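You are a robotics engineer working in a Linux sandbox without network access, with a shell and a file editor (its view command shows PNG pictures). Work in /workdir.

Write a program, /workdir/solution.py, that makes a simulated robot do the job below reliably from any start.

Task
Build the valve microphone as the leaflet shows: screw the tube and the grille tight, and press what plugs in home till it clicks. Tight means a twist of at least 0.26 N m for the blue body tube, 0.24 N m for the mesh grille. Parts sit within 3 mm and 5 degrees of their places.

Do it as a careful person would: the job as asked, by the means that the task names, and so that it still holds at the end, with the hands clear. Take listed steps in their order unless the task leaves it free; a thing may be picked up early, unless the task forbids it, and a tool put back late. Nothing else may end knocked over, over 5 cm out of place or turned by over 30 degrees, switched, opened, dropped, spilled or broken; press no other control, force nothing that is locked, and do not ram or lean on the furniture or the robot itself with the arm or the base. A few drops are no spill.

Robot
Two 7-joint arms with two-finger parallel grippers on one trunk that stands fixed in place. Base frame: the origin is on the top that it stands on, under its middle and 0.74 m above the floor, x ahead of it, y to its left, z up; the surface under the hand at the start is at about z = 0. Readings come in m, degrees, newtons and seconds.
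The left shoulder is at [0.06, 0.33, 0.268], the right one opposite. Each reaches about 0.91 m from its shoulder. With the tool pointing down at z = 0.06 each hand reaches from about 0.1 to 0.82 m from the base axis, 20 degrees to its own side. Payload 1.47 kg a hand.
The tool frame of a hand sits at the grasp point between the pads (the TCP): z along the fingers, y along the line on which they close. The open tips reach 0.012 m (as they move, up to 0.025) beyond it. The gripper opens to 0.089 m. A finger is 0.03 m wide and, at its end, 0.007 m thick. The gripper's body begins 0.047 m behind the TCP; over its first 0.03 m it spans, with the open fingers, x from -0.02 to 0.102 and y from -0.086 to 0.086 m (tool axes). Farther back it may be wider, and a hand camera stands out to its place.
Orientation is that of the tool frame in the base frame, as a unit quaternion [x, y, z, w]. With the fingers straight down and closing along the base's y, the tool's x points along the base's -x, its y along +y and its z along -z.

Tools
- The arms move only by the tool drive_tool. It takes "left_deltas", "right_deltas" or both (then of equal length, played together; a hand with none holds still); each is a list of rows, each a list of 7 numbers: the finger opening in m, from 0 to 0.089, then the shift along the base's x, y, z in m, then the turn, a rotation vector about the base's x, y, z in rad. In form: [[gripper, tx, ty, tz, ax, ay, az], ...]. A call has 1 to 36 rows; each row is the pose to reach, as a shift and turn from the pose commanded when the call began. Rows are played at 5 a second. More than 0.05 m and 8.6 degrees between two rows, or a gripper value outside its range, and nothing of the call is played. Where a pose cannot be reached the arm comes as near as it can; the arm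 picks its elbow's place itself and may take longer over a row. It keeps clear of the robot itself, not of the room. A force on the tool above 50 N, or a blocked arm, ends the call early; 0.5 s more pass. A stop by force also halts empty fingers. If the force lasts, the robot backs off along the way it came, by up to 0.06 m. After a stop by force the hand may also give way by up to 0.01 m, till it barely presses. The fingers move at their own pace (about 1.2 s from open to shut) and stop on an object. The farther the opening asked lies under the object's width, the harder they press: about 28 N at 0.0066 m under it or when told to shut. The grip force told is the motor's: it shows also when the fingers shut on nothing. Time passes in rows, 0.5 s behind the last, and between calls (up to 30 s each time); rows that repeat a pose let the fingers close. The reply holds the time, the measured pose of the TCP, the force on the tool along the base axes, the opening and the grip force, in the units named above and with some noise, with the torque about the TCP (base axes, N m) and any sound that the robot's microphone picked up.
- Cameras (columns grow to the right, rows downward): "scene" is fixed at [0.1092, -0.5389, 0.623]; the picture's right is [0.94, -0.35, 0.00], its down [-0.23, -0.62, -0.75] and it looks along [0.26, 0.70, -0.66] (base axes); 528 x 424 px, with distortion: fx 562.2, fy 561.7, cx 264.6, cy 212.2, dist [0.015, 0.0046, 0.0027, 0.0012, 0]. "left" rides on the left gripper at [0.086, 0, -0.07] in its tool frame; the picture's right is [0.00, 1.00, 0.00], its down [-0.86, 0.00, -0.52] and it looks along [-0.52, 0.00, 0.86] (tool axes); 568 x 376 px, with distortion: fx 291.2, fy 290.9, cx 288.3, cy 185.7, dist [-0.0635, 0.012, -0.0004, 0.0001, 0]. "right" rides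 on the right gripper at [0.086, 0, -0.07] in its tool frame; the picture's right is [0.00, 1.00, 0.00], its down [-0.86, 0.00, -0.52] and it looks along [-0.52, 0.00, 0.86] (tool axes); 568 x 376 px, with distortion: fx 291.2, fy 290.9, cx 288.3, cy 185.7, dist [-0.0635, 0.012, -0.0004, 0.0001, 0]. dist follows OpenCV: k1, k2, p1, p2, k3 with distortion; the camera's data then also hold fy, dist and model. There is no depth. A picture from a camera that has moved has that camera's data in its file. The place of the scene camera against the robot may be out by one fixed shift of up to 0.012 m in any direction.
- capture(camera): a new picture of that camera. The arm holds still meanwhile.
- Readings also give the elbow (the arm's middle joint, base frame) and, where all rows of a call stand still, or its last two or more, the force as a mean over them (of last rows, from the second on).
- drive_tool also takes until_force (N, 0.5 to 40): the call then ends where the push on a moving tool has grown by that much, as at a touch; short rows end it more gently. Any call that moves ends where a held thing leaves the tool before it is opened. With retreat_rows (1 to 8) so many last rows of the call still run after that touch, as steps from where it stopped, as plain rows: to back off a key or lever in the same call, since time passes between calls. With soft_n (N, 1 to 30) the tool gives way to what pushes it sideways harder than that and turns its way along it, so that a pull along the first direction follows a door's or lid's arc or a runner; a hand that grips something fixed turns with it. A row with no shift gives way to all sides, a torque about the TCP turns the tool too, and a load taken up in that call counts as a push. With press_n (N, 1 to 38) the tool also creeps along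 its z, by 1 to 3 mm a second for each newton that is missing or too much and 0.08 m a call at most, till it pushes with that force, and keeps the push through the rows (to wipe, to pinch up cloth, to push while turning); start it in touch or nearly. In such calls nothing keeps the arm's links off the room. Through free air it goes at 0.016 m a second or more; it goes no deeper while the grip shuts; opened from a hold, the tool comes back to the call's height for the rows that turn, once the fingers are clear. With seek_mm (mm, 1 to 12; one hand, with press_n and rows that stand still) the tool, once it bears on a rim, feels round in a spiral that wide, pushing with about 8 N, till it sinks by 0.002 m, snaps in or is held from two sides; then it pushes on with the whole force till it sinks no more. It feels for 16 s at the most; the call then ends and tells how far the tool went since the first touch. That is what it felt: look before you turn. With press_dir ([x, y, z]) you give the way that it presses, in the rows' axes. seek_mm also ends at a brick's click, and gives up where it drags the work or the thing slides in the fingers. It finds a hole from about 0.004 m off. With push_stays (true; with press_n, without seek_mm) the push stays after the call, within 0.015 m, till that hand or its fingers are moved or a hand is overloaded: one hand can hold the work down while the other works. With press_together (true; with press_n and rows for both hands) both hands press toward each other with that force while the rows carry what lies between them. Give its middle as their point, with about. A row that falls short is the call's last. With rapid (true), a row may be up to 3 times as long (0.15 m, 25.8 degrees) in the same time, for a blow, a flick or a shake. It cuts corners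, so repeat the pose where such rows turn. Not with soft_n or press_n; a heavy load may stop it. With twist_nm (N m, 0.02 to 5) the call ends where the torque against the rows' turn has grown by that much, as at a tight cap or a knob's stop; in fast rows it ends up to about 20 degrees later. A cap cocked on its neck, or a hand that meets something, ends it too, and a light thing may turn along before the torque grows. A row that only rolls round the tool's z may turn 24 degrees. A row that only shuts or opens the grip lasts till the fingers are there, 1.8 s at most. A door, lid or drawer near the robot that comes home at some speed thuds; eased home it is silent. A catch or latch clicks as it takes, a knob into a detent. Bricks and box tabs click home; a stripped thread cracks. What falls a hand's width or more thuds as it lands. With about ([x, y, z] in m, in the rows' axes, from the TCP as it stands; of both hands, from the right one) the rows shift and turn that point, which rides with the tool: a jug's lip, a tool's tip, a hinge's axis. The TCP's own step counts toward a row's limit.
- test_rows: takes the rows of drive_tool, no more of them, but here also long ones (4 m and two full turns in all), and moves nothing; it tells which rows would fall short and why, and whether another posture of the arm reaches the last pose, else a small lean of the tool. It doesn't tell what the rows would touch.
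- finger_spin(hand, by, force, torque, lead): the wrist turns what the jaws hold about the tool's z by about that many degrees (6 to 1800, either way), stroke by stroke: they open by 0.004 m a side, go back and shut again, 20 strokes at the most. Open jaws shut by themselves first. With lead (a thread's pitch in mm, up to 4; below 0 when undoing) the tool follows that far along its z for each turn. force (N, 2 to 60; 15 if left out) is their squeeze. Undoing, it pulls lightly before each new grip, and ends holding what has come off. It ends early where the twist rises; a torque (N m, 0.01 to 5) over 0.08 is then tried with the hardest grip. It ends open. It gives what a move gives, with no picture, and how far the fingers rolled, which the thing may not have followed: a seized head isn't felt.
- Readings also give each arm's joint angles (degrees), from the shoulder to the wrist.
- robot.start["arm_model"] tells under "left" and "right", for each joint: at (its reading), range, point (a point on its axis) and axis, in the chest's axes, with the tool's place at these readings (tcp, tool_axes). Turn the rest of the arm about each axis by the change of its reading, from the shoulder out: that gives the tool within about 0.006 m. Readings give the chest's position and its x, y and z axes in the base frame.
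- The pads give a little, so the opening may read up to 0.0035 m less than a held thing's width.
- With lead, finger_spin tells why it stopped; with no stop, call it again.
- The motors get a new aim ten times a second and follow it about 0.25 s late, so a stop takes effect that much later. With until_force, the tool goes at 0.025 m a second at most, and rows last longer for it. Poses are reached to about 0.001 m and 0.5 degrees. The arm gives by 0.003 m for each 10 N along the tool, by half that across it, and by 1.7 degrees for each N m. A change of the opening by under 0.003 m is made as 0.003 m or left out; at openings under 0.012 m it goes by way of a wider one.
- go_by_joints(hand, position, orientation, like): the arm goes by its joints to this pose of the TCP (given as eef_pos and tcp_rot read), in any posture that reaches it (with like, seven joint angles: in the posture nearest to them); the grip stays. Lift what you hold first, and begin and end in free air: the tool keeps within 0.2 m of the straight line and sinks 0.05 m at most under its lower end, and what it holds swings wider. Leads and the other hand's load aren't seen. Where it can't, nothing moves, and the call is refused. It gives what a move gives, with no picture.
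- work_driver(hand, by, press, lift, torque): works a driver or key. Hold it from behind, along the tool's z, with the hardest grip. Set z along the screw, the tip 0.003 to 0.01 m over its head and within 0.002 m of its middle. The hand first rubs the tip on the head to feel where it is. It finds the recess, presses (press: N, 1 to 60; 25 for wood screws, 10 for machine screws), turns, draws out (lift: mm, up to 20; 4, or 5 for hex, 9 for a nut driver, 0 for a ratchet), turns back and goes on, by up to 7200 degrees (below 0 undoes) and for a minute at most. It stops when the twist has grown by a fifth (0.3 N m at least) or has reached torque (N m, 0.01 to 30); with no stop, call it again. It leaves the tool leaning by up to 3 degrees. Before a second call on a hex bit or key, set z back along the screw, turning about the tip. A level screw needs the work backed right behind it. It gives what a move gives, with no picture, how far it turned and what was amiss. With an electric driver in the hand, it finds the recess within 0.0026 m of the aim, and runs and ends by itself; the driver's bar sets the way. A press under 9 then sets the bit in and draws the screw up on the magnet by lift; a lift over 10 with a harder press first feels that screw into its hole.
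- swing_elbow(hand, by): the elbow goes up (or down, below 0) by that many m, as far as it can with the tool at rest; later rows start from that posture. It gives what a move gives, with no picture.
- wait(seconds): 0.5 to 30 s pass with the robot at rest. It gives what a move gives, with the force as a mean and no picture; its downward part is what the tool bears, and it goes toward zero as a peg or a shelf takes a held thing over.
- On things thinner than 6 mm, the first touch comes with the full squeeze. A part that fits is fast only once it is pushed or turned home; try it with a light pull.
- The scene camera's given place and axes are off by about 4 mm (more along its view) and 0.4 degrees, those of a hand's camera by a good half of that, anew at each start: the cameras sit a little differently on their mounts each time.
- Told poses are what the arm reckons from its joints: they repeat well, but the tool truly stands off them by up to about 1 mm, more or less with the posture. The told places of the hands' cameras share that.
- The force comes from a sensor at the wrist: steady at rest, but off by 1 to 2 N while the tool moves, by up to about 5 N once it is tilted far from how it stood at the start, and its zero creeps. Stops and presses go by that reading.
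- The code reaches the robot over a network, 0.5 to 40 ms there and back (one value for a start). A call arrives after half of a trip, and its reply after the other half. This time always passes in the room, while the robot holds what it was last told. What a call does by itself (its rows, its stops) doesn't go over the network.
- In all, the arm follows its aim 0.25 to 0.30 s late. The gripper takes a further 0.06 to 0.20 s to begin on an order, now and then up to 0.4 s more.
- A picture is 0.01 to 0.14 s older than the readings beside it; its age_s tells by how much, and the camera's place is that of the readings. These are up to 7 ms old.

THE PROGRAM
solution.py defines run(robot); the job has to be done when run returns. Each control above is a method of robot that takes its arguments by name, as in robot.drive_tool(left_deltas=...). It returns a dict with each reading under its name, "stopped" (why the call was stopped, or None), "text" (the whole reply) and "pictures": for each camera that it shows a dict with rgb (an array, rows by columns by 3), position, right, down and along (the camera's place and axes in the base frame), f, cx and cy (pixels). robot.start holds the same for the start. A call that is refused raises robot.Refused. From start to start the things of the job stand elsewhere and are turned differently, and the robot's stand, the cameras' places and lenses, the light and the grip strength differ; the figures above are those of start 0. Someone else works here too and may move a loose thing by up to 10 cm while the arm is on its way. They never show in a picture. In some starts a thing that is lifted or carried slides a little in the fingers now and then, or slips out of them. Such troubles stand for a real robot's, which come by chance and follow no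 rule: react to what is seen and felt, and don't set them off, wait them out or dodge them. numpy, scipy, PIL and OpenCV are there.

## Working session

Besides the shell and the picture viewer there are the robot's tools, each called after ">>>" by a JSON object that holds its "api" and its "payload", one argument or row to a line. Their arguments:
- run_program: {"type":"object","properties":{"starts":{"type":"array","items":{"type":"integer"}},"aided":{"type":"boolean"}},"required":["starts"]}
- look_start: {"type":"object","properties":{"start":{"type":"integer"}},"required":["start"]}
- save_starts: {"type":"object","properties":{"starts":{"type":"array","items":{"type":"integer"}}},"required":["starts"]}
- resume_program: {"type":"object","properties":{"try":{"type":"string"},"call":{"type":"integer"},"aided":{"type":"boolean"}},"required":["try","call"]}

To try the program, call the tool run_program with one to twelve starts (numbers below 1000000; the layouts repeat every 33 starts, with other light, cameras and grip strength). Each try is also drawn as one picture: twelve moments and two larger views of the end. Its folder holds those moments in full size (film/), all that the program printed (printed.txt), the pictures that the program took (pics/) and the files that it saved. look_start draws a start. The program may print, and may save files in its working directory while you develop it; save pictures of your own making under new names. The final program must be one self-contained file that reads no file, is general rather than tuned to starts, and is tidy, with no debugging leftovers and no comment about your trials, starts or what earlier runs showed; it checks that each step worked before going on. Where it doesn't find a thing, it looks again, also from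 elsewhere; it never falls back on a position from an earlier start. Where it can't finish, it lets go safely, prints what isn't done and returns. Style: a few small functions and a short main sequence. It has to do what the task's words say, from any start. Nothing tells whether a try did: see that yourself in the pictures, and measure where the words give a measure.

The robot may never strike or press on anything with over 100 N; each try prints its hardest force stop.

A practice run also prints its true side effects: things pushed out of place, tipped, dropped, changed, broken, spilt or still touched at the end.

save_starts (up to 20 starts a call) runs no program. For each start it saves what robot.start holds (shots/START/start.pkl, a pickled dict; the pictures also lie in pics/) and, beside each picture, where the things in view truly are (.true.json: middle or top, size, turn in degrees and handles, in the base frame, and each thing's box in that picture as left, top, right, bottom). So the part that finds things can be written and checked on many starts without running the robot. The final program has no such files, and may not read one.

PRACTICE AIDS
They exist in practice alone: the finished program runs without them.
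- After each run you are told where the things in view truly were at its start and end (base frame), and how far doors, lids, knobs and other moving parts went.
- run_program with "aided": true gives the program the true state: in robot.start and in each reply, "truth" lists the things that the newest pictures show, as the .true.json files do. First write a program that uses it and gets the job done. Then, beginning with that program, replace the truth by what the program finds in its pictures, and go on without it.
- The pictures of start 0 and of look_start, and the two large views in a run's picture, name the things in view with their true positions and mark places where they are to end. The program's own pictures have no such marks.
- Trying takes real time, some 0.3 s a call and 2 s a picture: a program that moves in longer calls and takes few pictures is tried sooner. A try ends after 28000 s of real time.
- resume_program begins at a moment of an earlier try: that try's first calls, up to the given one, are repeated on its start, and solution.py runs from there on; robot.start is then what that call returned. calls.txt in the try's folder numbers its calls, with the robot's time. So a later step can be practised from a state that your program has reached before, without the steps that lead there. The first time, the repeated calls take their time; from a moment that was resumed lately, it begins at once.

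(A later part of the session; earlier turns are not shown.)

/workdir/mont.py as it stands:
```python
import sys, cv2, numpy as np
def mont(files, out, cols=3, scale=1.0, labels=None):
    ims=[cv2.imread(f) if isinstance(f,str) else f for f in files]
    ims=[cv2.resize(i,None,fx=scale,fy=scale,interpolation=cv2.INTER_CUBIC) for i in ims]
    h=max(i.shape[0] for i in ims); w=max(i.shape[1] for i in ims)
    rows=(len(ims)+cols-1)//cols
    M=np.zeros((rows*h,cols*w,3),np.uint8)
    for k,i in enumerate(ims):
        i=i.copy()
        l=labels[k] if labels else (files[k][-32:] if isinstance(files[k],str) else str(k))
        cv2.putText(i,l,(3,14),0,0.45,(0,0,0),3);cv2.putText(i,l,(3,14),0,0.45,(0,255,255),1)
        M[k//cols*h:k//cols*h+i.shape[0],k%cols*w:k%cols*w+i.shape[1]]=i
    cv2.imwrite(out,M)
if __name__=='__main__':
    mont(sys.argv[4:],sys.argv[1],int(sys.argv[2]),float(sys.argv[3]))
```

```bash
cd /workdir && cat src/30_vision.py src/40_finding.py
```

```text
# ---------------------------------------------------------------- seeing

def colours(rgb):
    """Redness, yellowness and lightness of each pixel, all as logarithms."""
    return np.log(rgb + np.float32(8)) @ np.float32([[1, 0, 1 / 3], [-1, 1, 1 / 3], [0, -1, 1 / 3]])


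def colour_cast(picture):
    """The camera's cast in this light, as a factor for each channel, judged by the table's wood."""
    seen = colours(picture["rgb"]).reshape(-1, 3)
    wood = seen[(np.abs(seen - WOOD) < [0.14, 0.18, 0.7]).all(1)]
    red, yellow, _ = np.median(np.r_[wood, [WOOD] * 500], axis=0) - WOOD
    return np.exp([red, 0, -yellow])


class View:
    """A hand camera's picture, with the place that it was taken from."""

    def __init__(self, picture, pose, fingers, cast):
        self.pose, self.fingers = pose, fingers
        self.focal = np.array([picture["f"], picture["fy"]])
        self.centre = np.array([picture["cx"], picture["cy"]])
        self.dist = picture["dist"]
        self.rgb = cv2.GaussianBlur(picture["rgb"].astype(np.float32), (0, 0), 0.6) / np.float32(cast)
        self.size = np.array(self.rgb.shape[1::-1])
        self.colours = colours(self.rgb)
        self.grounds = {paint: self._density(paint) for paint in ("wood", "beige", "purple")}
        self.strange = 0.01 + 0.1 * self._density("steel")
        self.blind = self.covered(fingers)
        self.maps = {}

    def pixels(self, points):
        """Pixels of points given in the camera's axes."""
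        depth = np.maximum(points[..., 2], 0.001)
        x, y = np.clip(points[..., 0] / depth, -1.5, 1.5), np.clip(points[..., 1] / depth, -1.5, 1.5)
        r2 = x * x + y * y
        k1, k2, p1, p2, _ = self.dist
        scale = 1 + r2 * (k1 + k2 * r2) + 2 * (p2 * x + p1 * y)
        (fx, fy), (cx, cy) = self.focal.tolist(), self.centre.tolist()
        return np.stack([cx + fx * (x * scale + p2 * r2), cy + fy * (y * scale + p1 * r2)], axis=-1)

    def project(self, points):
        return self.pixels(apply(inv(self.pose).astype(points.dtype), points))

    def ground(self, pixels, z):
        """The points at height z that these pixels show."""
        xy = (np.asarray(pixels, float) - self.centre) / self.focal
        xy = cv2.undistortPoints(xy.reshape(-1, 1, 2), np.eye(3), np.array(self.dist))[:, 0]
        rays = np.c_[xy, np.ones(len(xy))] @ self.pose[:3, :3].T
        return self.pose[:3, 3] + rays * (z - self.pose[2, 3]) / np.minimum(rays[:, 2:], -0.05)

    def shows(self, pixels, margin=2):
        return ((pixels > margin) & (pixels < self.size - 1 - margin)).all(-1)

    def covered(self, shapes):
        """The pixels that these shapes cover, and the picture's border."""
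        mask = np.ones(self.size[::-1], np.uint8)
        mask[1:-1, 1:-1] = 0
        for shape in shapes:
            points = apply(inv(self.pose), skin(shape, shape.half.max() / 5))
            if (points[:, 2] > 0.02).sum() > 2:
                hull = cv2.convexHull(np.int32(np.rint(self.pixels(points[points[:, 2] > 0.02]))))
                cv2.polylines(cv2.fillConvexPoly(mask, hull, 1), [hull], True, 1, 4)
        return mask > 0

    def without(self, shapes):
        """The same view, blind where these shapes stand."""
        view = copy(self)
        view.blind = self.blind | self.covered(shapes)
        return view

    def _density(self, paint):
        total = 0
        for share, *tone in np.float32(PAINTS[paint]) / 100:
            mean, sd = np.reshape(tone, (2, 3))
            total = total + share / sd.prod() / 16 * np.exp(-0.5 * np.square((self.colours - mean) / sd) @ np.ones(3, np.float32))
        return total

    def likeness(self, paint):
        """For each pixel, from 0 to 1, how much more it looks like this paint than like the table or a board."""
        if paint not in self.maps:
            density = self._density(paint)
            self.maps[paint] = density / (density + self.strange + sum(d for p, d in self.grounds.items() if p != paint))
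        return self.maps[paint]


def sample(image, pixels):
    flat = pixels.reshape(-1, pixels.shape[-2], 2).astype(np.float32)
    values = cv2.remap(image, flat, None, cv2.INTER_LINEAR, borderMode=cv2.BORDER_REPLICATE)
    return values.reshape(pixels.shape[:-1] + image.shape[2:])


class Sight:
    """The edges that some shapes should show in one view, and the picture's contrast across them."""

    def __init__(self, view, shapes, to_camera, screen, reach):
        eye = inv(to_camera)[:3, 3]
        spacings = [4 * norm(s.pose[:3, 3] - eye) / view.focal[0] * max(1, s.half.max() / 0.03) for s in shapes]
        lines = [outline(s, eye, spacing) for s, spacing in zip(shapes, spacings)]
        owner = np.repeat(np.arange(len(shapes)), [line.shape[1] for line in lines])
        points, way, inward = np.concatenate(lines, axis=1)
        at, ahead, inside = (view.pixels(apply(to_camera, points + 1e-4 * d)) for d in (0, way, inward))
        keep = view.shows(at, 3)
        opaque = [s for s in shapes + placed(screen, inv(to_camera) @ inv(view.pose)) if s.paint != "glass"]
        keep[keep] = ~Solid(opaque).hides(points[keep], eye)
        along = unit(ahead - at)[keep]
        normal = along @ [[0, 1], [-1, 0]]
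        self.view, self.points, self.at, self.owner = view, points[keep], at[keep], owner[keep]
        self.normal = normal * np.where((normal * (inside - at)[keep]).sum(1) > 0, -1, 1)[:, None]
        self.offsets = np.arange(-reach, reach + 0.1, 0.5)
        self.contrast = np.zeros((0, len(self.offsets)))
        if keep.any():
            self.contrast = self._contrast([s.paint for s in shapes], along)

    def _contrast(self, paints, along):
        offsets = np.arange(self.offsets[0] - 4, self.offsets[-1] + 4.1, 0.5)
        line = self.at[:, None] + offsets[:, None] * self.normal[:, None]
        strip = line + np.array([-1.2, 0, 1.2])[:, None, None, None] * along[:, None]
        rgb = sample(self.view.rgb, strip).mean(0)[:, 6:-6]
        change, level = rgb[:, 4:] - rgb[:, :-4], (rgb[:, 4:] + rgb[:, :-4]) / 2 + 10
        shading = unit(level) * (change * unit(level)).sum(2, keepdims=True)
        contrast = norm(2.5 * (change - shading) + shading, axis=2) / (cv2.blur(norm(level, axis=2), (9, 1)) + 30)
        for k in np.unique(self.owner):
            like = cv2.blur(sample(self.view.likeness(paints[k]), strip[:, self.owner == k]).mean(0), (5, 1))
            within, beyond = 0.3 + 0.7 * like[:, 4:-12], 1 - 0.7 * like[:, 14:-2]
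            contrast[self.owner == k] *= within * beyond / beyond.max(1, keepdims=True)
        return contrast

    def slide(self, to_camera):
        """How many pixels each edge point has moved outward if the shapes stand at this pose."""
        return ((self.view.pixels(apply(to_camera, self.points)) - self.at) * self.normal).sum(1)


def align(targets, doubt, reaches=(8, 3, 2)):
    """Fits unknowns of the given standard deviations so that edges lie where the pictures show them.

    Each target is (view, shapes, a function from the unknowns to the shapes' pose in the camera, other shapes
    in the way). Returns the unknowns and the share of the edges that were found."""
    doubt = np.asarray(doubt, float)
    x, identity = np.zeros(len(doubt)), np.eye(len(doubt))
    for reach in reaches:
        sights = [Sight(view, shapes, pose(x * doubt), screen, reach + 1) for view, shapes, pose, screen in targets]
        contrast = np.concatenate([s.contrast for s in sights])
        if len(contrast) < 6:
            return x * doubt, 0.0
        J = np.concatenate([np.array([s.slide(t[2]((x + 0.01 * e) * doubt)) for e in identity]).T / 0.01
                            for s, t in zip(sights, targets)])
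        step = best_overlap(J, contrast, x, reach) if reach > 3 else np.zeros(len(x))
        for blur in (1.5, 1.0, 0.7, 0.7):
            offset, strength = nearest_edges(contrast, sights[0].offsets, J @ step, blur)
            weight = strength / (1 + ((offset - J @ step) / blur) ** 2) ** 2
            step = np.linalg.solve(J.T * weight @ J + identity, J.T @ (weight * offset) - x)
        x = x + step
    return x * doubt, np.sum(strength * np.exp(-(offset - J @ step) ** 2 / 1.5)) / (len(J) + 6)


def best_overlap(J, contrast, x, reach):
    """A random search for the step that lays the most edge points on contrast."""
    random = np.random.default_rng(0)
    rows = random.permutation(len(J))[:400]
    table = cv2.GaussianBlur(contrast[rows] / (contrast[rows] + 0.15), (7, 1), 1.5)
    table[:, [0, -1]] = np.median(table, axis=1, keepdims=True)
    J, middle = J[rows], table.shape[1] // 2
    gains, ways = np.linalg.eigh(J.T @ J / len(J))
    scale = ways * np.minimum(1.2, 0.4 * reach / np.sqrt(np.abs(gains) + 1e-9))
    steps = np.zeros((1, len(x)))
    for width, keep in ((1, 40), (0.4, 20), (0.2, 8), (0.1, 1)):
        parents = steps[random.integers(len(steps), size=1000)]
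        steps = np.r_[steps, parents + width * random.normal(size=parents.shape) @ scale.T]
        columns = np.clip(np.rint(2 * steps @ J.T).astype(int) + middle, 0, 2 * middle)
        merit = table[np.arange(len(J)), columns].mean(1) - 0.002 * ((x + steps) ** 2).sum(1)
        steps = steps[np.argsort(-merit)[:keep]]
    return steps[0]


def nearest_edges(contrast, offsets, expected, blur):
    """For each edge point the offset of the best peak of contrast near the expected one, and its strength."""
    left, middle, right = contrast[:, :-2], contrast[:, 1:-1], contrast[:, 2:]
    peaks = offsets[1:-1] + 0.25 * np.clip((left - right) / np.minimum(left - 2 * middle + right, -1e-9), -1, 1)
    strength = np.where((middle >= left) & (middle > right), middle ** 2 / (middle ** 2 + 0.1 ** 2), 0)
    best = (strength * np.exp(-0.5 * ((peaks - expected[:, None]) / (1.5 * blur)) ** 2)).argmax(1)
    rows = np.arange(len(best))
    return peaks[rows, best], strength[rows, best]


def fit(shapes, T, views, doubt, others=(), reaches=(8, 3, 2)):
    """The pose near T at which the shapes match the views, and the share of their edges found.

    The doubt holds three shifts in mm and three turns in degrees along the shapes' own axes."""
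    pivot = shift(*middle_of(shapes))

    def moved(x):
        return T @ nudge(pivot, x) @ inv(pivot)

    targets = [(v, shapes, lambda x, back=inv(v.pose): back @ moved(x), v.fingers + list(others)) for v in views]
    x, found = align(targets, np.r_[np.array(doubt[:3]) * MM, np.radians(doubt[3:])] + 1e-7, reaches)
    return moved(x), found


def middle_of(shapes):
    return np.average([s.pose[:3, 3] for s in shapes], axis=0, weights=[s.half.prod() for s in shapes])




# ---------------------------------------------------------------- finding things

RANDOM = np.random.default_rng(0)
TABLE = np.array([[0.10, -0.66], [0.56, 0.72]])
FLAT = ("beige board", "purple board", "base")


@cache
def surface(name):
    """Points on a thing's outside, and for each the number of the shape that it lies on."""
    shapes = SHAPES[name]
    patches = [skin(s, max(0.0015, s.half.max() / 12)) for s in shapes]
    points, owner = np.concatenate(patches), np.repeat(np.arange(len(shapes)), [len(p) for p in patches])
    outside = Solid(shapes).distance(points) > -0.00005
    return points[outside], owner[outside]


@cache
def resting(name, way):
    """The pose of a thing that stands (way 0), lies (1) or stands on its head (2) with its middle over the origin."""
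    T = turn("y", 90 * way)
    points = apply(T, surface(name)[0])
    return shift(*-(points.min(0) + points.max(0))[:2] / 2, -points[:, 2].min()) @ T


@cache
def probes(name, way):
    """Pairs of a point that shows on a resting thing and a point in the air beside it, and the shapes that they belong to."""
    T = resting(name, way)
    points, owner = apply(T, surface(name)[0]), surface(name)[1]
    seen = ~Solid(placed(SHAPES[name], T)).hides(points, RANDOM.normal([0, 0, 0.4], 0.12, points.shape))
    area = np.array([max(0.0015, s.half.max() / 12) ** 2 for s in SHAPES[name]]) * np.bincount(owner[seen], minlength=owner.max() + 1)
    weight = seen * np.sqrt(area)[owner] / np.bincount(owner, seen).clip(1)[owner]
    on = RANDOM.choice(len(points), 90, p=weight / weight.sum())
    on[:8] = RANDOM.choice(np.flatnonzero(seen & (owner == area.argmax())), 8)
    painted = np.flatnonzero(np.array([s.paint != "wood" for s in SHAPES[name]])[owner])
    around = RANDOM.uniform(points.min(0) - 0.01, points.max(0) + 0.01, (20000, 3))
    gap, nearest = KDTree(points[painted, :2]).query(around[:, :2])
    around[:, 2] = np.minimum(points[painted[nearest], 2], points[seen, 2].mean())
    beside = np.flatnonzero((np.abs(gap - 0.0065) < 0.003) & (Solid(placed(SHAPES[name], T)).distance(around) > 0.001))[:90]
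    return apply(inv(T), np.stack([points[on], around[beside]], axis=1)), np.c_[owner[on], owner[painted[nearest[beside]]]]


def colour_match(name, way, poses, views, count=None):
    """For each pose, from -1 to 1: how much more the thing's paints show on it than beside it."""
    points, owner = (x[:count] for x in probes(name, way))
    points = apply(poses.astype(np.float32), np.float32(points).reshape(-1, 3))
    total, seen, least = np.zeros((3,) + points.shape[:2], np.float32)
    for view in views:
        column, row = np.moveaxis(np.clip(view.project(points) + 0.5, 0, view.size - 1).astype(int), -1, 0)
        like = np.array([view.likeness(s.paint) for s in SHAPES[name]])[owner.ravel(), row, column]
        shown = ~view.blind[row, column]
        total, seen, least = total + like * shown, seen + shown, np.maximum(least, (1 - like) * shown)
    on, beside = (total - 0.5 * seen) / np.maximum(seen, 1), least - 0.5 * (seen > 0)
    return on[:, ::2].mean(1) + beside[:, 1::2].mean(1) * (count is None or count > 2)


def guesses(name, way, views, area):
    """The few poses in this area at which a resting thing best suits the colours, found by a narrowing random search."""
    loose = name not in FLAT
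    size = np.ptp(surface(name)[0], axis=0).max()
    spread = np.array([0.002 + size / 20, 0.002 + size / 20, 0.003 * loose, 0.3, 0.12 * loose, 0.12 * loose])

    def poses(x):
        T = np.tile(EYE, (len(x), 1, 1))
        T[:, :3, :3], T[:, :3, 3] = Rotation.from_euler("ZYX", x[:, 3:]).as_matrix(), x[:, :3]
        return T @ resting(name, way)

    def best(x, keep, count=None):
        merit = colour_match(name, way, poses(x), views, count) - ((x[:, 2] - 0.005 * loose) / 0.045) ** 2 - 0.3 * (x[:, 4:] ** 2).sum(1)
        merit += 0.04 * np.cos(x[:, 3]) * name.endswith("board") * (not loose)
        return x[np.argsort(-merit)[:keep]]

    def thinned(x, apart, keep):
        close = norm(x[:, None, :2] - x[:, :2], axis=2) < apart
        return x[np.tril(close, -1).sum(1) < keep]

    count = int(np.ptp(area, axis=0).prod() * (3e5 if loose else 3e4)) + 2000
    x = RANDOM.uniform(np.r_[area[0], 0, 0, 0, 0], np.r_[area[1], 0.009 * loose, 2 * np.pi, 0, 0], (count, 6))
    x = best(best(best(x, count // 6, 2), count // 60 + 200, 10), 300)
    for width in (1.2, 1, 1, 0.7, 0.5, 0.4, 0.25):
        x = thinned(x, 0.03, 8)[:40]
        young = np.repeat(x, 16, axis=0)
        young += width * spread * RANDOM.normal(size=young.shape)
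        young[::4, 3] += RANDOM.integers(1, 4, len(young) // 4) * np.pi / 2 * (width > 0.4)
        x = best(np.r_[x, young], 300)
    return poses(thinned(x, 0.03, 1)[:3])


def ways(name):
    return (0,) if name in FLAT or "ring" in name else (0, 1, 2) if name in ("tube", "grille") else (0, 1)


def way_of(T):
    return int(np.round(np.arccos(np.clip(T[2, 2], -1, 1)) / (np.pi / 2)))


def settle(name, T, views, others=()):
    """Fits a resting thing near T to the views' edges. Gives its pose and how well it suits them, from 0 to 1."""
    views = [v for v in views if v.shows(v.project(apply(T, middle_of(SHAPES[name])[None])), -20)[0]]
    if not views:
        return T, 0.0
    T, found = fit(SHAPES[name], T, views, (4, 4, 0.3, 0, 0, 6) if name in FLAT else (3, 3, 3, 6, 6, 6), others)
    return T, np.sqrt(max(colour_match(name, way_of(T), T[None], views)[0], 0) * found)


def search(name, views, known, area=TABLE):
    """Candidates (pose, merit) for a thing that rests in this area or in its holder, the best first."""
    others = [s for other, T in known.items() if other != name for s in placed(SHAPES[other], T)]
    others = [s for s in others if s.pose[2, 3] + s.half.max() * (s.half[2] > 0.006) > 0.025]
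    views = [view.without(others) for view in views]
    options = [(colour_match(name, way, T[None], views)[0], T) for way in ways(name) for T in guesses(name, way, views, area)]
    options.sort(key=lambda option: -option[0])
    results = [settle(name, T, views, others) for match, T in options[:4] if match > options[0][0] - 0.25]
    board, x, y = HOLDERS.get(name, (None, 0, 0))
    if board in known:
        results = [(T, merit - 0.15 * (way_of(T) == 0)) for T, merit in results]
        T, found = fit(SHAPES[name], known[board] @ shift(x * MM, y * MM, 0.009), views, (1.5, 1.5, 0.5, 1, 1, 2), others, (3, 2))
        results.append((T, 2 * colour_match(name, 0, T[None], views)[0] * np.sqrt(found)))
    return sorted(results, key=lambda result: -result[1])
```

```bash
cd /workdir && cat src/50_robot.py src/55_grips.py src/60_bench.py
```

```text
# ---------------------------------------------------------------- the robot

OPEN, SHUT = 0.089, 0.0
NEVER = 100


class Arm:
    """The kinematics of one arm, for many postures at once. Angles are in radians."""

    def __init__(self, model, chest):
        self.at, self.limits = np.radians(model["at"]), np.radians(model["range"]).T
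        self.axes, self.points = unit(np.array(model["axis"])), np.array(model["point"]) + chest
        self.tool = frame(np.array(model["tcp"]) + chest, model["tool_axes"][2], model["tool_axes"][0])

    def chain(self, joints):
        """The tool's pose, and a point on each joint's axis with that axis."""
        steps = np.tile(EYE, (len(joints), 7, 1, 1))
        turns = Rotation.from_rotvec(((joints - self.at)[..., None] * self.axes).reshape(-1, 3))
        steps[..., :3, :3] = turns.as_matrix().reshape(-1, 7, 3, 3)
        steps[..., :3, 3] = self.points - (steps[..., :3, :3] @ self.points[..., None])[..., 0]
        for k in range(1, 7):
            steps[:, k] = steps[:, k - 1] @ steps[:, k]
        axes = (steps[..., :3, :3] @ self.axes[..., None])[..., 0]
        return steps[:, 6] @ self.tool, apply(steps, self.points[:, None])[:, :, 0], axes

    def balls(self, joints):
        """The middles of balls of 60 mm radius that make up the forearm and the wrist."""
        points = self.chain(joints)[1]
        return np.concatenate([np.linspace(points[:, a], points[:, b], n, axis=1) for a, b, n in ((3, 4, 6), (4, 6, 3))], axis=1)

    def limbs(self, joints):
        points = self.chain(joints[None])[1][0]
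        return [rod("black", 120, -50, norm(b - a) / MM + 50 * more, axes=frame(a, b - a, [0.5, 0.6, 0.7]))
                for a, b, more in zip(points[[1, 3, 4]], points[[3, 4, 6]], (1, 1, 0))]

    def solve(self, targets, like=None):
        """Joint angles for each target, near `like` or else in the easiest posture, and a cost for the strain."""
        if like is not None:
            return self._descend(targets, np.broadcast_to(like, (len(targets), 7)), False)
        wrist = targets[:, :3, 3] - 0.15 * targets[:, :3, 2] - self.points[0]
        seeds = np.radians([[0, 10, 0, 120, 0, 50, 0], [-22, 5, 26, 150, 158, -25, 0], [22, 5, -26, 150, -158, -25, 0]])
        joints, targets = np.repeat(seeds, len(targets), axis=0), np.tile(targets, (len(seeds), 1, 1))
        joints[:, 0] += np.tile(np.arctan2(wrist[:, 1], wrist[:, 0]) * self.axes[0, 2], len(seeds))
        tool, _, axes = self.chain(joints)
        joints[:, 6] = (steps_to(tool, targets)[:, 3:] * axes[:, 6]).sum(1)
        joints, strain = self._descend(targets, joints, True)
        best = strain.reshape(len(seeds), -1).argmin(0) * len(wrist) + np.arange(len(wrist))
        return joints[best], strain[best]

    def _descend(self, targets, joints, afresh):
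        low, high = self.limits + np.radians([[3], [-3]])
        for k in range(40):
            tool, points, axes = self.chain(joints)
            miss = steps_to(tool, targets) * [1, 1, 1, 0.3, 0.3, 0.3]
            J = np.concatenate([np.cross(axes, tool[:, None, :3, 3] - points), 0.3 * axes], axis=2).transpose(0, 2, 1)
            bound = np.arange(7) < (6 if afresh and k < 12 else 7)
            crowding = (np.maximum(joints - high + 0.2, 0) - np.maximum(low + 0.2 - joints, 0)) * bound
            wish = -(crowding + joints * [0, 0, 0.2, 0, 0.03, 0, 0] * afresh) * (k < 32)
            lack = miss[..., None] - J @ wish[..., None]
            step = wish + (J.transpose(0, 2, 1) @ np.linalg.solve(J @ J.transpose(0, 2, 1) + 2e-4 * np.eye(6), lack))[..., 0]
            joints = joints + step / np.maximum(1, np.abs(step).max(1, keepdims=True) / 0.4)
            joints = np.where(bound, np.clip(joints, low, high), (joints + np.pi) % (2 * np.pi) - np.pi)
        strain = 40 * (crowding ** 2).sum(1) + 0.3 * joints[:, 2] ** 2 + 0.15 * joints[:, 4] ** 2
        return joints, np.where(norm(miss, axis=1) < 0.0007, strain, NEVER)


def steps_to(poses, targets):
    turns = Rotation.from_matrix(targets[:, :3, :3] @ poses[:, :3, :3].transpose(0, 2, 1))
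    return np.c_[targets[:, :3, 3] - poses[:, :3, 3], turns.as_rotvec()]


class Hand:
    """One arm with its gripper and camera: what it last read, what it holds, and its plain moves."""

    def __init__(self, robot, side):
        self.robot, self.side, self.sign = robot, side, 1 if side == "left" else -1
        self.arm = Arm(robot.start["arm_model"][side], np.array(robot.start["chest position"]))
        self.cast, self.mount = colour_cast(robot.start["pictures"][side]), EYE
        self.grip, self.load, self.held, self.other = OPEN, None, EYE, None
        self.read(robot.start)

    def read(self, reply):
        self.pose = shift(*reply[self.side + "_eef_pos"])
        self.pose[:3, :3] = Rotation.from_quat(reply[self.side + "_tcp_rot"]).as_matrix()
        self.joints = np.radians(reply[self.side + "_joint angles"])
        self.opening = reply[self.side + "_opening"]
        self.force = np.array(reply.get(self.side + "_mean force", reply[self.side + "_force"]))
        self.torque = np.array(reply[self.side + "_torque"])

    def call(self, control, **arguments):
        reply = getattr(self.robot, control)(**arguments)
        self.read(reply)
        self.other.read(reply)
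        return reply

    def play(self, steps, **options):
        rows = [[float(self.grip)] + [float(x) for x in step] for step in steps]
        return self.call("drive_tool", **{self.side + "_deltas": rows}, **options)

    def move(self, target, pace=0.025, rest=1, **options):
        """Goes straight to the target with so many metres a row. Tells whether nothing stopped it."""
        while True:
            step = step_between(self.pose, target)
            count = int(max(norm(step[:3]) / pace, norm(step[3:]) / 0.12)) + 1
            shares = np.minimum(np.arange(1, count + rest + 1) / count, 1)[:36]
            reply = self.play(shares[:, None] * step, **options)
            if reply["stopped"] or shares[-1] == 1 or norm(step_between(self.pose, target)) > norm(step) - 0.005:
                return not reply["stopped"]

    def move_exactly(self, target, pace=0.025):
        self.move(target, pace, rest=2)
        miss = step_between(self.pose, target)
        if norm(miss[:3]) > 0.0002 or norm(miss[3:]) > 0.004:
            self.move(target, pace, rest=2)

        self.grip = np.clip(opening, SHUT, OPEN)
        self.play(np.zeros((3, 6)))

    def swing(self, joints):
        """Goes to these joint angles in a straight line through the joints' space."""
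        count = int(np.abs(joints - self.joints)[:6].max() / 0.9) + 1
        for stop in np.linspace(self.joints, joints, count + 1)[1:]:
            pose = self.arm.chain(stop[None])[0][0]
            self.call("go_by_joints", hand=self.side, position=pose[:3, 3].tolist(), like=np.degrees(stop).tolist(),
                      orientation=Rotation.from_matrix(pose[:3, :3]).as_quat().tolist())

    def look(self):
        picture = self.robot.capture(camera=self.side)["pictures"][self.side]
        camera = frame(picture["position"], picture["along"], picture["right"])
        return View(picture, camera @ self.mount, placed(fingers(self.opening), self.pose), self.cast)

    def calibrate(self, views):
        """Finds how the camera truly sits on the hand from the finger tips in these views, and corrects the views."""
        tips = [(v, v.fingers[:2], lambda x, v=v: inv(v.pose @ shift(*x)), v.fingers[2:]) for v in views]
        offset, _ = align(tips, [0.002, 0.002, 0.003], (14, 6, 3, 2))
        self.mount = self.mount @ shift(*offset)
        for view in views:
            view.pose = view.pose @ shift(*offset)
            view.blind = view.covered(view.fingers)

    def shapes(self):
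        """The gripper and what it holds, where they are."""
        return placed(gripper(self.opening), self.pose) + placed(SHAPES.get(self.load, []), self.pose @ self.held)


# ---------------------------------------------------------------- grips

DOWN = turn("y", 180)
ROUND = tuple(range(0, 360, 15))
Grasp = namedtuple("Grasp", "pose width gap cost")

# How a part is held for fitting: width, rolls round its axis, and heights on it of the finger tips, best first.
TOP_GRIPS = {
    "transformer": [(13.9, ROUND, (17, 18.5, 20, 21.5))],
    "capacitor": [(10.5, ROUND, (30.5, 32, 34))],
    "valve": [(16, ROUND, (30, 33, 36))],
    "circuit board": [(11.6, (90, 270), (73, 76)), (22, (0, 180), (77.5,))],
    "rubber ring": [(55, ROUND, (0.5, 2))],
    "tube": [(51.8, ROUND, (52, 58, 64))],
    "brass ring": [(56.4, ROUND, (0.5, 2, 3.5))],
    "capsule": [(32, (0, 180), (17, 20, 22))],
    "grille": [(53, ROUND, (22, 28, 34))],
    "post": [(13.9, (0, 180), (102, 110)), (7.8, (90, 270), (102, 110))],
    "pop screen": [(7, (90, 270), (82, 88))],
}
# How a lying part is taken across: width, rolls, heights on it up to which the fingers reach, and how far they pass its axis.
SIDE_GRIPS = {
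    "transformer": [(13.9, ROUND, (15.5, 14, 17), (6, 4.5, 3))],
    "capacitor": [(10.5, ROUND, (27, 22, 17), (4.5, 3.5, 2.5))],
    "valve": [(16, ROUND, (27, 22, 32), (7, 5, 3.5))],
    "circuit board": [(30, (0, 180), (68, 60, 50, 40, 30), (6, 4.5, 3, 2, 1.2))],
    "tube": [(51.8, ROUND, (46, 38, 54, 30), (14, 9, 5))],
    "capsule": [(11.8, (0, 180), (8.5, 7), (5, 3.5))],
    "grille": [(54, ROUND, (18, 24, 12), (14, 9, 5))],
    "post": [(13.9, (0, 180), (78, 60), (3, 2)), (7.8, (90, 270), (78, 60), (6, 4))],
    "pop screen": [(20.6, (0, 180), (20, 16), (6, 4))],
}


def grasp(width, gap, cost, roll, pitch, height, across=0.0, depth=0.0):
    """A grasp in a part's frame: the point of its axis at this height lies so far across the pads and behind their tips."""
    at_pads = shift(across * MM, 0, finger_tip(width * MM) - depth * MM)
    return Grasp(turn("z", roll) @ shift(z=height * MM) @ turn("y", pitch) @ DOWN @ inv(at_pads), width * MM, gap * MM, cost)


@cache
def top_grasps(name, pitches=(0,), gaps=(6, 3.5)):
    return [grasp(width, gap, 0.4 * k + 0.3 * j + 0.1 * (6 - gap) + abs(pitch) / 25, roll, pitch, tip,
                  depth=abs(np.tan(np.radians(pitch))) * (width < 40) * 4)
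            for k, (width, rolls, tips) in enumerate(TOP_GRIPS[name])
            for (j, tip), roll, pitch, gap in product(enumerate(tips), rolls, pitches, gaps)]


@cache
def side_grasps(name):
    options = []
    for width, rolls, edges, depths in SIDE_GRIPS.get(name, []):
        for (j, edge), (k, depth), roll, side, lean, gap in product(enumerate(edges), enumerate(depths), rolls, (-1, 1),
                                                                    (0, -12, 12, -24, 24), (6, 3.5)):
            slant = np.tan(np.radians(lean))
            edge -= max(slant * depth, -slant * (width / 2 + 6))
            cost = 0.25 * j + 2 * (1 - depth / depths[0]) + abs(lean) / 12 + 0.15 * (6 - gap)
            options.append(grasp(width, gap, cost, roll, side * (90 + lean), edge, 15 * side, depth))
    return options


@cache
def foot_grasps(name):
    """Grasps for a part that stands on its head."""
    width = SIDE_GRIPS[name][0][0]
    return [grasp(width, 6, abs(pitch) / 25, roll, 180 + pitch, 17) for roll, pitch in product(ROUND, (0, -15, 15))]


@cache
def cloud(opening):
    """Points on the gripper, opened by so many mm, and the room that each should have."""
    shapes = gripper(min(opening * MM, OPEN))
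    fineness = [(0.004, 0.003)] * 2 + [(0.008, 0.003)] * 2 + [(0.014, 0.008)] * 2 + [(0.021, 0.012)] * 6
    patches = [skin(shape, spacing) for shape, (spacing, _) in zip(shapes, fineness)]
    return np.concatenate(patches), np.repeat([margin for _, margin in fineness], [len(p) for p in patches])


def crowding(room, margin):
    """A cost for each row of clearances: nothing where all have their margin, 10 at a touch."""
    return 10 * np.square(np.maximum(1 - room / margin, 0)).reshape(len(room), -1).max(1)


def cheapest(cost, further):
    """The index with the least cost + further(indices), and that sum. The second part is only worked out where it may matter."""
    best, least = None, NEVER
    order = np.argsort(cost)
    for chunk in np.array_split(order, len(order) // 80 + 1):
        if not len(chunk) or cost[chunk[0]] >= least:
            break
        total = cost[chunk] + further(chunk)
        if total.min() < least:
            best, least = chunk[total.argmin()], total.min()
    return best, least


# ---------------------------------------------------------------- the work place

class Trouble(Exception):
    """A step did not work."""


class Bench:
    """The two hands and all that is known of the table."""

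    def __init__(self, robot):
        self.hands = left, right = Hand(robot, "left"), Hand(robot, "right")
        left.other, right.other = right, left
        self.places = {}
        self.columns = [rod("white", 130, 0, 330, at=hand.arm.points[0, :2] / MM) for hand in self.hands]

    def shapes(self, but=()):
        return [s for name, T in self.places.items() if name not in but for s in placed(SHAPES[name], T)]

    def room(self, points, but=(), more=()):
        """How far each point is from the table and from the things on it, as far as 0.1 m."""
        low, high = points.reshape(-1, 3).min(0), points.reshape(-1, 3).max(0)
        near = [s for s in self.shapes(but) + self.columns + list(more)
                if norm(s.pose[:3, 3] - np.clip(s.pose[:3, 3], low, high)) < norm(s.half) + 0.03]
        return np.minimum(np.minimum(points[..., 2], 0.1), Solid(near).distance(points) if near else 1)

    def effort(self, hand, poses, opening, backs=(0,), but=(), more=()):
        """A cost for each pose of the tool, reached from so far back along it: for lack of room and for a strained arm."""
        joints, cost = hand.arm.solve(poses)
        cost += 10 * np.square(np.maximum(1 - (self.room(hand.arm.balls(joints), but, more) - 0.04) / 0.04, 0)).max(1)
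        if backs[-1]:
            cost = np.maximum(cost, 0.7 * hand.arm.solve(poses @ shift(z=-backs[-1]), joints)[1])
        millimetres = np.rint(np.broadcast_to(opening, len(poses)) / MM).astype(int)
        for size in np.unique(millimetres):
            chosen = (millimetres == size) & (cost < NEVER)
            if chosen.any():
                points, margin = cloud(size)
                points = apply(poses[chosen, None] @ np.array([shift(z=-back) for back in backs]), points)
                cost[chosen] += crowding(self.room(points + [0, 0, 0.0025], but, more), margin)
        return cost

    def travel(self, hand, target, back=0.0):
        """Brings the tool through free air to so far behind the target, in the posture that suits the target."""
        goal = target @ shift(z=-back)
        joints = hand.arm.solve(goal[None], hand.arm.solve(target[None])[0])[0][0]
        step = step_between(hand.pose, goal)
        if norm(step[:3]) < 0.02 and np.abs(joints - hand.joints).max() < 0.5:
            return hand.move_exactly(goal)
        routes = [self._route(hand, goal, joints, height) for height in (0, 0.12, 0.17, 0.22, 0.27, 0.32, 0.38)]
        _, first, last = max(routes, key=lambda route: route[0])
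        for stop in (first, last, joints):
            if np.abs(stop - hand.joints).max() > 0.02:
                hand.swing(stop)
        if norm(step_between(hand.pose, goal)[:3]) > 0.0005:
            hand.move_exactly(goal)

    def _route(self, hand, goal, joints, height):
        """A way that rises to this height, crosses and comes down: its merit and the joint angles at its corners."""
        ends = np.array([shift(z=max(height - T[2, 3], 0)) @ T for T in (hand.pose, goal)])
        corners, strain = hand.arm.solve(ends, np.array([hand.joints, joints]))
        path = np.concatenate([np.linspace(a, b, n) for a, b, n in ((hand.joints, corners[0], 5), (*corners, 30), (corners[1], joints, 5))])
        points = cloud(round(hand.opening / MM))[0][::4]
        if hand.load:
            points = np.r_[points, apply(hand.held, surface(hand.load)[0][::20])]
        more = hand.other.shapes() + hand.other.arm.limbs(hand.other.joints)
        room = np.minimum(self.room(apply(hand.arm.chain(path)[0], points), more=more).min(1),
                          self.room(hand.arm.balls(path), more=more).min(1) - 0.05)
        merit = min(room[5:35].min(), 0.03) + min(room.min(), 0.003) - 0.01 * height - (strain.max() >= NEVER)
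        return merit, corners[0], corners[1]

    def park(self, hand):
        self.travel(hand, frame([0.24, hand.sign * 0.57, 0.32], [0, 0, -1], [-0.6, -hand.sign * 0.8, 0]))

    def survey(self, hand):
        """Pictures straight down on this hand's half of the table."""
        views = []
        for y in (0.1, 0.29, 0.48):
            self.travel(hand, frame([0.31, hand.sign * y, 0.36], [0, 0, -1], [0, 1, 0]) @ inv(CAMERA))
            views.append(hand.look())
        self.park(hand)
        return views

    def vantage(self, hand, sights, wish, distances=(0.14, 0.18, 0.23), slopes=(25, 40, 55)):
        """Brings the camera to where it sees these points, from the direction that wish(directions) costs least."""
        options = [(distance, frame(sights.mean(0), way, [-way[1], way[0], 0]) @ turn("z", roll) @ turn("x", aim) @ shift(z=-distance))
                   for way in (np.array([np.cos(a) * np.cos(e), np.sin(a) * np.cos(e), -np.sin(e)])
                               for a, e in product(np.radians(range(0, 360, 20)), np.radians(slopes)))
                   for distance, roll, aim in product(distances, (0, 90, 180, 270), (0,))]
        cameras = np.array([camera @ turn("x", aim) for _, camera in options for aim in (0, -18)])
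        poses, rays = cameras @ inv(CAMERA), sights.mean(0) - cameras[:, :3, 3]
        more = hand.other.shapes() + hand.other.arm.limbs(hand.other.joints)
        screen = Solid([s for s in self.shapes() + more if s.paint != "glass"])

        def further(k):
            eyes = np.repeat(cameras[k, :3, 3], len(sights), axis=0)
            hidden = screen.hides(np.tile(sights, (len(k), 1)), eyes).reshape(len(k), -1).mean(1)
            wide = [s._replace(half=s.half + 0.01) for s in more]
            return self.effort(hand, poses[k], hand.opening, (0, 0.03), more=wide) + 4 * hidden

        best, cost = cheapest(10 * norm(rays, axis=1) + wish(unit(rays)) + 0.6 * poses[:, 2, 2], further)
        if best is not None:
            self.travel(hand, poses[best])
        return cost
```

```bash
cd /workdir && cat src/15_paints.py | cut -c1-200 | head -12; cat solution.py; cat devlib.py; cat t15.py; cat build.py; ls; ls start0/pics
```

```text
# ---------------------------------------------------------------- colours

WOOD = [0.26, 0.39, 4.8]
# Each paint is a mixture of tones: share, mean colour and its spread, all in hundredths.
PAINTS = {
    "wood": [[53, 27, 38, 477, 2, 3, 25], [41, 23, 32, 500, 2, 3, 19], [6, 32, 45, 430, 3, 3, 32]],
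    "beige": [[91, 18, 35, 502, 2, 2, 19], [9, 21, 38, 457, 2, 2, 24]],
    "purple": [[97, 19, -20, 468, 2, 2, 20], [3, 22, -17, 424, 3, 3, 33]],
    "slate": [[88, 6, 5, 428, 4, 5, 36], [12, 18, 22, 397, 6, 8, 51]],
    "steel": [[64, 13, 14, 428, 6, 8, 46], [26, 6, 9, 503, 5, 6, 38], [9, 24, 28, 399, 6, 8, 52]],
import numpy as np, cv2, pickle, time
from scipy.spatial.transform import Rotation as Rot
CAM_P=np.array([0.086,0,-0.07]); a=np.radians(31.1)
CAM_R=np.array([[0,-np.cos(a),-np.sin(a)],[1,0,0],[0,-np.sin(a),np.cos(a)]])
def cam_pose(target, az, el, dist):
    az,el=np.radians(az),np.radians(el)
    along=np.array([np.cos(az)*np.cos(el),np.sin(az)*np.cos(el),-np.sin(el)])
    d=np.array([np.cos(az)*np.sin(el),np.sin(az)*np.sin(el),np.cos(el)])
    Rc=np.c_[np.cross(d,along),d,along]
    R=Rc@CAM_R.T
    return np.array(target)-along*dist-R@CAM_P, R
def run(robot):
    log=[]; T={t['name']:t for t in robot.start['truth']}
    def go(hand,p,R):
        try:
            return robot.go_by_joints(hand=hand,position=[float(x) for x in p],orientation=[float(x) for x in Rot.from_matrix(R).as_quat()])
        except robot.Refused as e:
            print('refused',hand,np.round(p,2),e)
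    def shot(hand,name,*a):
        if not go(hand,*cam_pose(*a)): return
        w=robot.wait(seconds=0.5)
        r=robot.capture(camera=hand); r.pop('text'); r['w']=w; log.append((name,hand,a[1],a[2],r))
    D=np.diag([-1.,1,-1])
    go('left',[0.36,0.5,0.35],D)
    for hand,s in (('right',-1),('left',1)):
        for y in (0.48,0.29,0.1): shot(hand,'survey',[0.31,s*y,0],0,90,0.36)
        b=np.array(T['microphone base']['centre'])+[0,0,0.04]
        for az in (-s*30,-s*120): shot(hand,'base',b,az,59,0.19)
        go(hand,[0.36,s*0.45,0.35],D)
    pickle.dump(log,open('log.pkl','wb'))
import pickle,cv2,numpy as np,time,glob
from mic import *
from mont import mont
np.set_printoptions(precision=2,suppress=True,linewidth=200)
def toolpose(w,h):
    T=shift(*w[h+'_eef_pos']); T[:3,:3]=Rotation.from_quat(w[h+'_tcp_rot']).as_matrix(); return T
def campose(p):
    T=shift(*p['position']); T[:3,:3]=Rotation.from_matrix(np.c_[p['right'],p['down'],p['along']]).as_matrix(); return T
def mkview(e,white=(1,1,1),mode='cam',mount=EYE):
    n,h,az,el,r=e; p=r['pictures'][h]; C=campose(p)
    if mode=='tool': C=toolpose(r['w'],h)@CAMERA
    w=r['w'][h+'_opening'] if 'w' in r else 0.0887
    v=View(p,C@mount,placed(fingers(w),C@inv(CAMERA)),white); v.raw=p['rgb']; v.hand=h; v.name=n; v.truth={t['name']:t for t in r.get('truth',[])}; v.tool=C@inv(CAMERA); v.opening=w
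    return v
def overlay(v,shapes,T,out=380,half=None,centre=None,others=(),screen=None,gamma=0.8):
    s=Sight(v,shapes,inv(v.pose)@T,(v.fingers if screen is None else screen)+list(others),2)
    if len(s.at)<2: return np.zeros((out,out,3),np.uint8)
    u=(s.at.min(0)+s.at.max(0))/2 if centre is None else v.project(np.array([centre]))[0]
    half=half or (np.ptp(s.at,axis=0).max()*0.6+3); k=out/(2*half)
    M=np.array([[-k,0,out/2+k*u[0]],[0,-k,out/2+k*u[1]]])
    im=cv2.warpAffine(v.raw[...,::-1].copy(),M,(out,out),flags=cv2.INTER_CUBIC); im=(255*(im/255.)**gamma).astype(np.uint8)
    for p in s.at@M[:,:2].T+M[:,2]: cv2.circle(im,(int(p[0]*16),int(p[1]*16)),14,(0,255,0),-1,cv2.LINE_AA,4)
    return im
TN={'transformer':'copper transformer','capacitor':'red capacitor','valve':'glass valve','circuit board':'circuit board','rubber ring':'rubber ring','tube':'blue body tube','brass ring':'brass ring','capsule':'gold capsule','grille':'mesh grille','post':'metal post','pop screen':'pop screen','base':'microphone base'}
MOUNTS=pickle.load(open('/workdir/mounts.pkl','rb'))
def views(run,idx=None):
    s=int(run.split('start')[1]); L=pickle.load(open(f'/workdir/runs/{run}/log.pkl','rb'))
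    return [mkview(L[i],white=cast(s,L[i][1]),mount=nudge(EYE,MOUNTS[s,L[i][1]])) for i in (range(len(L)) if idx is None else idx)]
def extent(shapes):
    pts=np.concatenate([skin(s,0.001) for s in shapes]); return (pts.min(0)+pts.max(0))/2
def from_truth(name,t,shapes=None):
    shapes=shapes or SHAPES[name]; c=inv(shift(*extent(shapes))); out=[]
    for k in range(4):
        if t['tilt']<30 or t['tilt']>150: out.append(shift(*t['centre'])@turn('z',t['yaw']+90*k)@turn('y',t['tilt'])@c)
        else: out.append(shift(*t['centre'])@turn('z',t['yaw']+90*k)@turn('y',t['tilt'])@c)
    return out
def best_from_truth(name,V,shapes=None,doubt=(1,1,1,2,2,3)):
    t=[v.truth[TN[name]] for v in V if TN[name] in v.truth][0]; shapes=shapes or SHAPES[name]
    res=[fit(shapes,T,V,doubt,reaches=(6,3,2)) for T in from_truth(name,t,shapes)]
    return max(res,key=lambda r:r[1].mean())

import functools
@functools.lru_cache(None)
def cast(s,h): return colour_cast(pickle.load(open(f'/workdir/shots/{s}/start.pkl','rb'))['pictures'][h])

BASE=SHAPES['base']; TN.update({'beige board':'beige parts board','purple board':'purple parts board'})
from devlib import *
from multiprocessing import Pool
import sys
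names=sys.argv[1].split(',') if len(sys.argv)>1 else ['base','beige board','purple board','tube','pop screen','post','grille','circuit board','rubber ring','brass ring','capsule','capacitor','transformer','valve']
def one(s):
    V=[v for v in views(f'007_start{s}') if v.name=='survey']; out={}
    tr={}; known={}
    for v in V[::-1]: tr.update(v.truth)
    for n in names:
        t0=time.time(); res=search(n,V,known); known[n]=res[0][0]; t=tr[TN[n]]; c=extent(SHAPES[n])
        err=[norm(apply(T,c[None])[0]-t['centre'])*1000 for T,m in res]
        T,m=res[0]; e=err[0]
        dt=np.degrees(np.arccos(min(1,T[2,2])))-t['tilt']
        if n in FLAT: dt=(np.degrees(np.arctan2(T[1,0],T[0,0]))-t['yaw']+(90 if n=='base' else -90)+180)%360-180
        other=max([r[1] for r,x in zip(res,err) if x>25]+[0])
        v=min(V,key=lambda v:norm(v.pose[:2,3]-T[:2,3]+[0.02,0]))
        out[n]=(f"{m:.2f}/{other:.2f} {e:3.0f} {dt:4.0f}",time.time()-t0,overlay(v,SHAPES[n],T,out=110),T)
    return out
if __name__=='__main__':
    with Pool(2) as p: R=p.map(one,range(11))
    for n in names: print(f'{n[:8]:8}',' |'.join(r[n][0] for r in R),'%.1fs'%np.mean([r[n][1] for r in R]))
    mont([r[n][2] for r in R for n in names],'v/a.png',len(names),1,['']*200)
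    if len(sys.argv)==1: pickle.dump([{n:r[n][3] for n in names} for r in R],open('found7.pkl','wb'))
import glob
open('/workdir/mic.py','w').write(''.join(open(f).read() for f in sorted(glob.glob('/workdir/src/*.py'))).rstrip()+'\n')
build.py
crop.py
devlib.py
dims.py
found7.pkl
grid.py
learn.py
mic.py
mont.py
mounts.pkl
ortho.py
paint7.pkl
pics
poses7.pkl
runs
shots
solution.py
src
start0
t1.py
t10.py
t11.py
t12.py
t13.py
t14.py
t15.py
t16.py
t17.py
t18.py
t2.py
t3.py
t4.py
t5.py
t6.py
t7.py
t8.py
t9.py
truthlib.py
v
000_left.json
000_left.png
000_right.json
000_right.png
000_scene.json
000_scene.png
```

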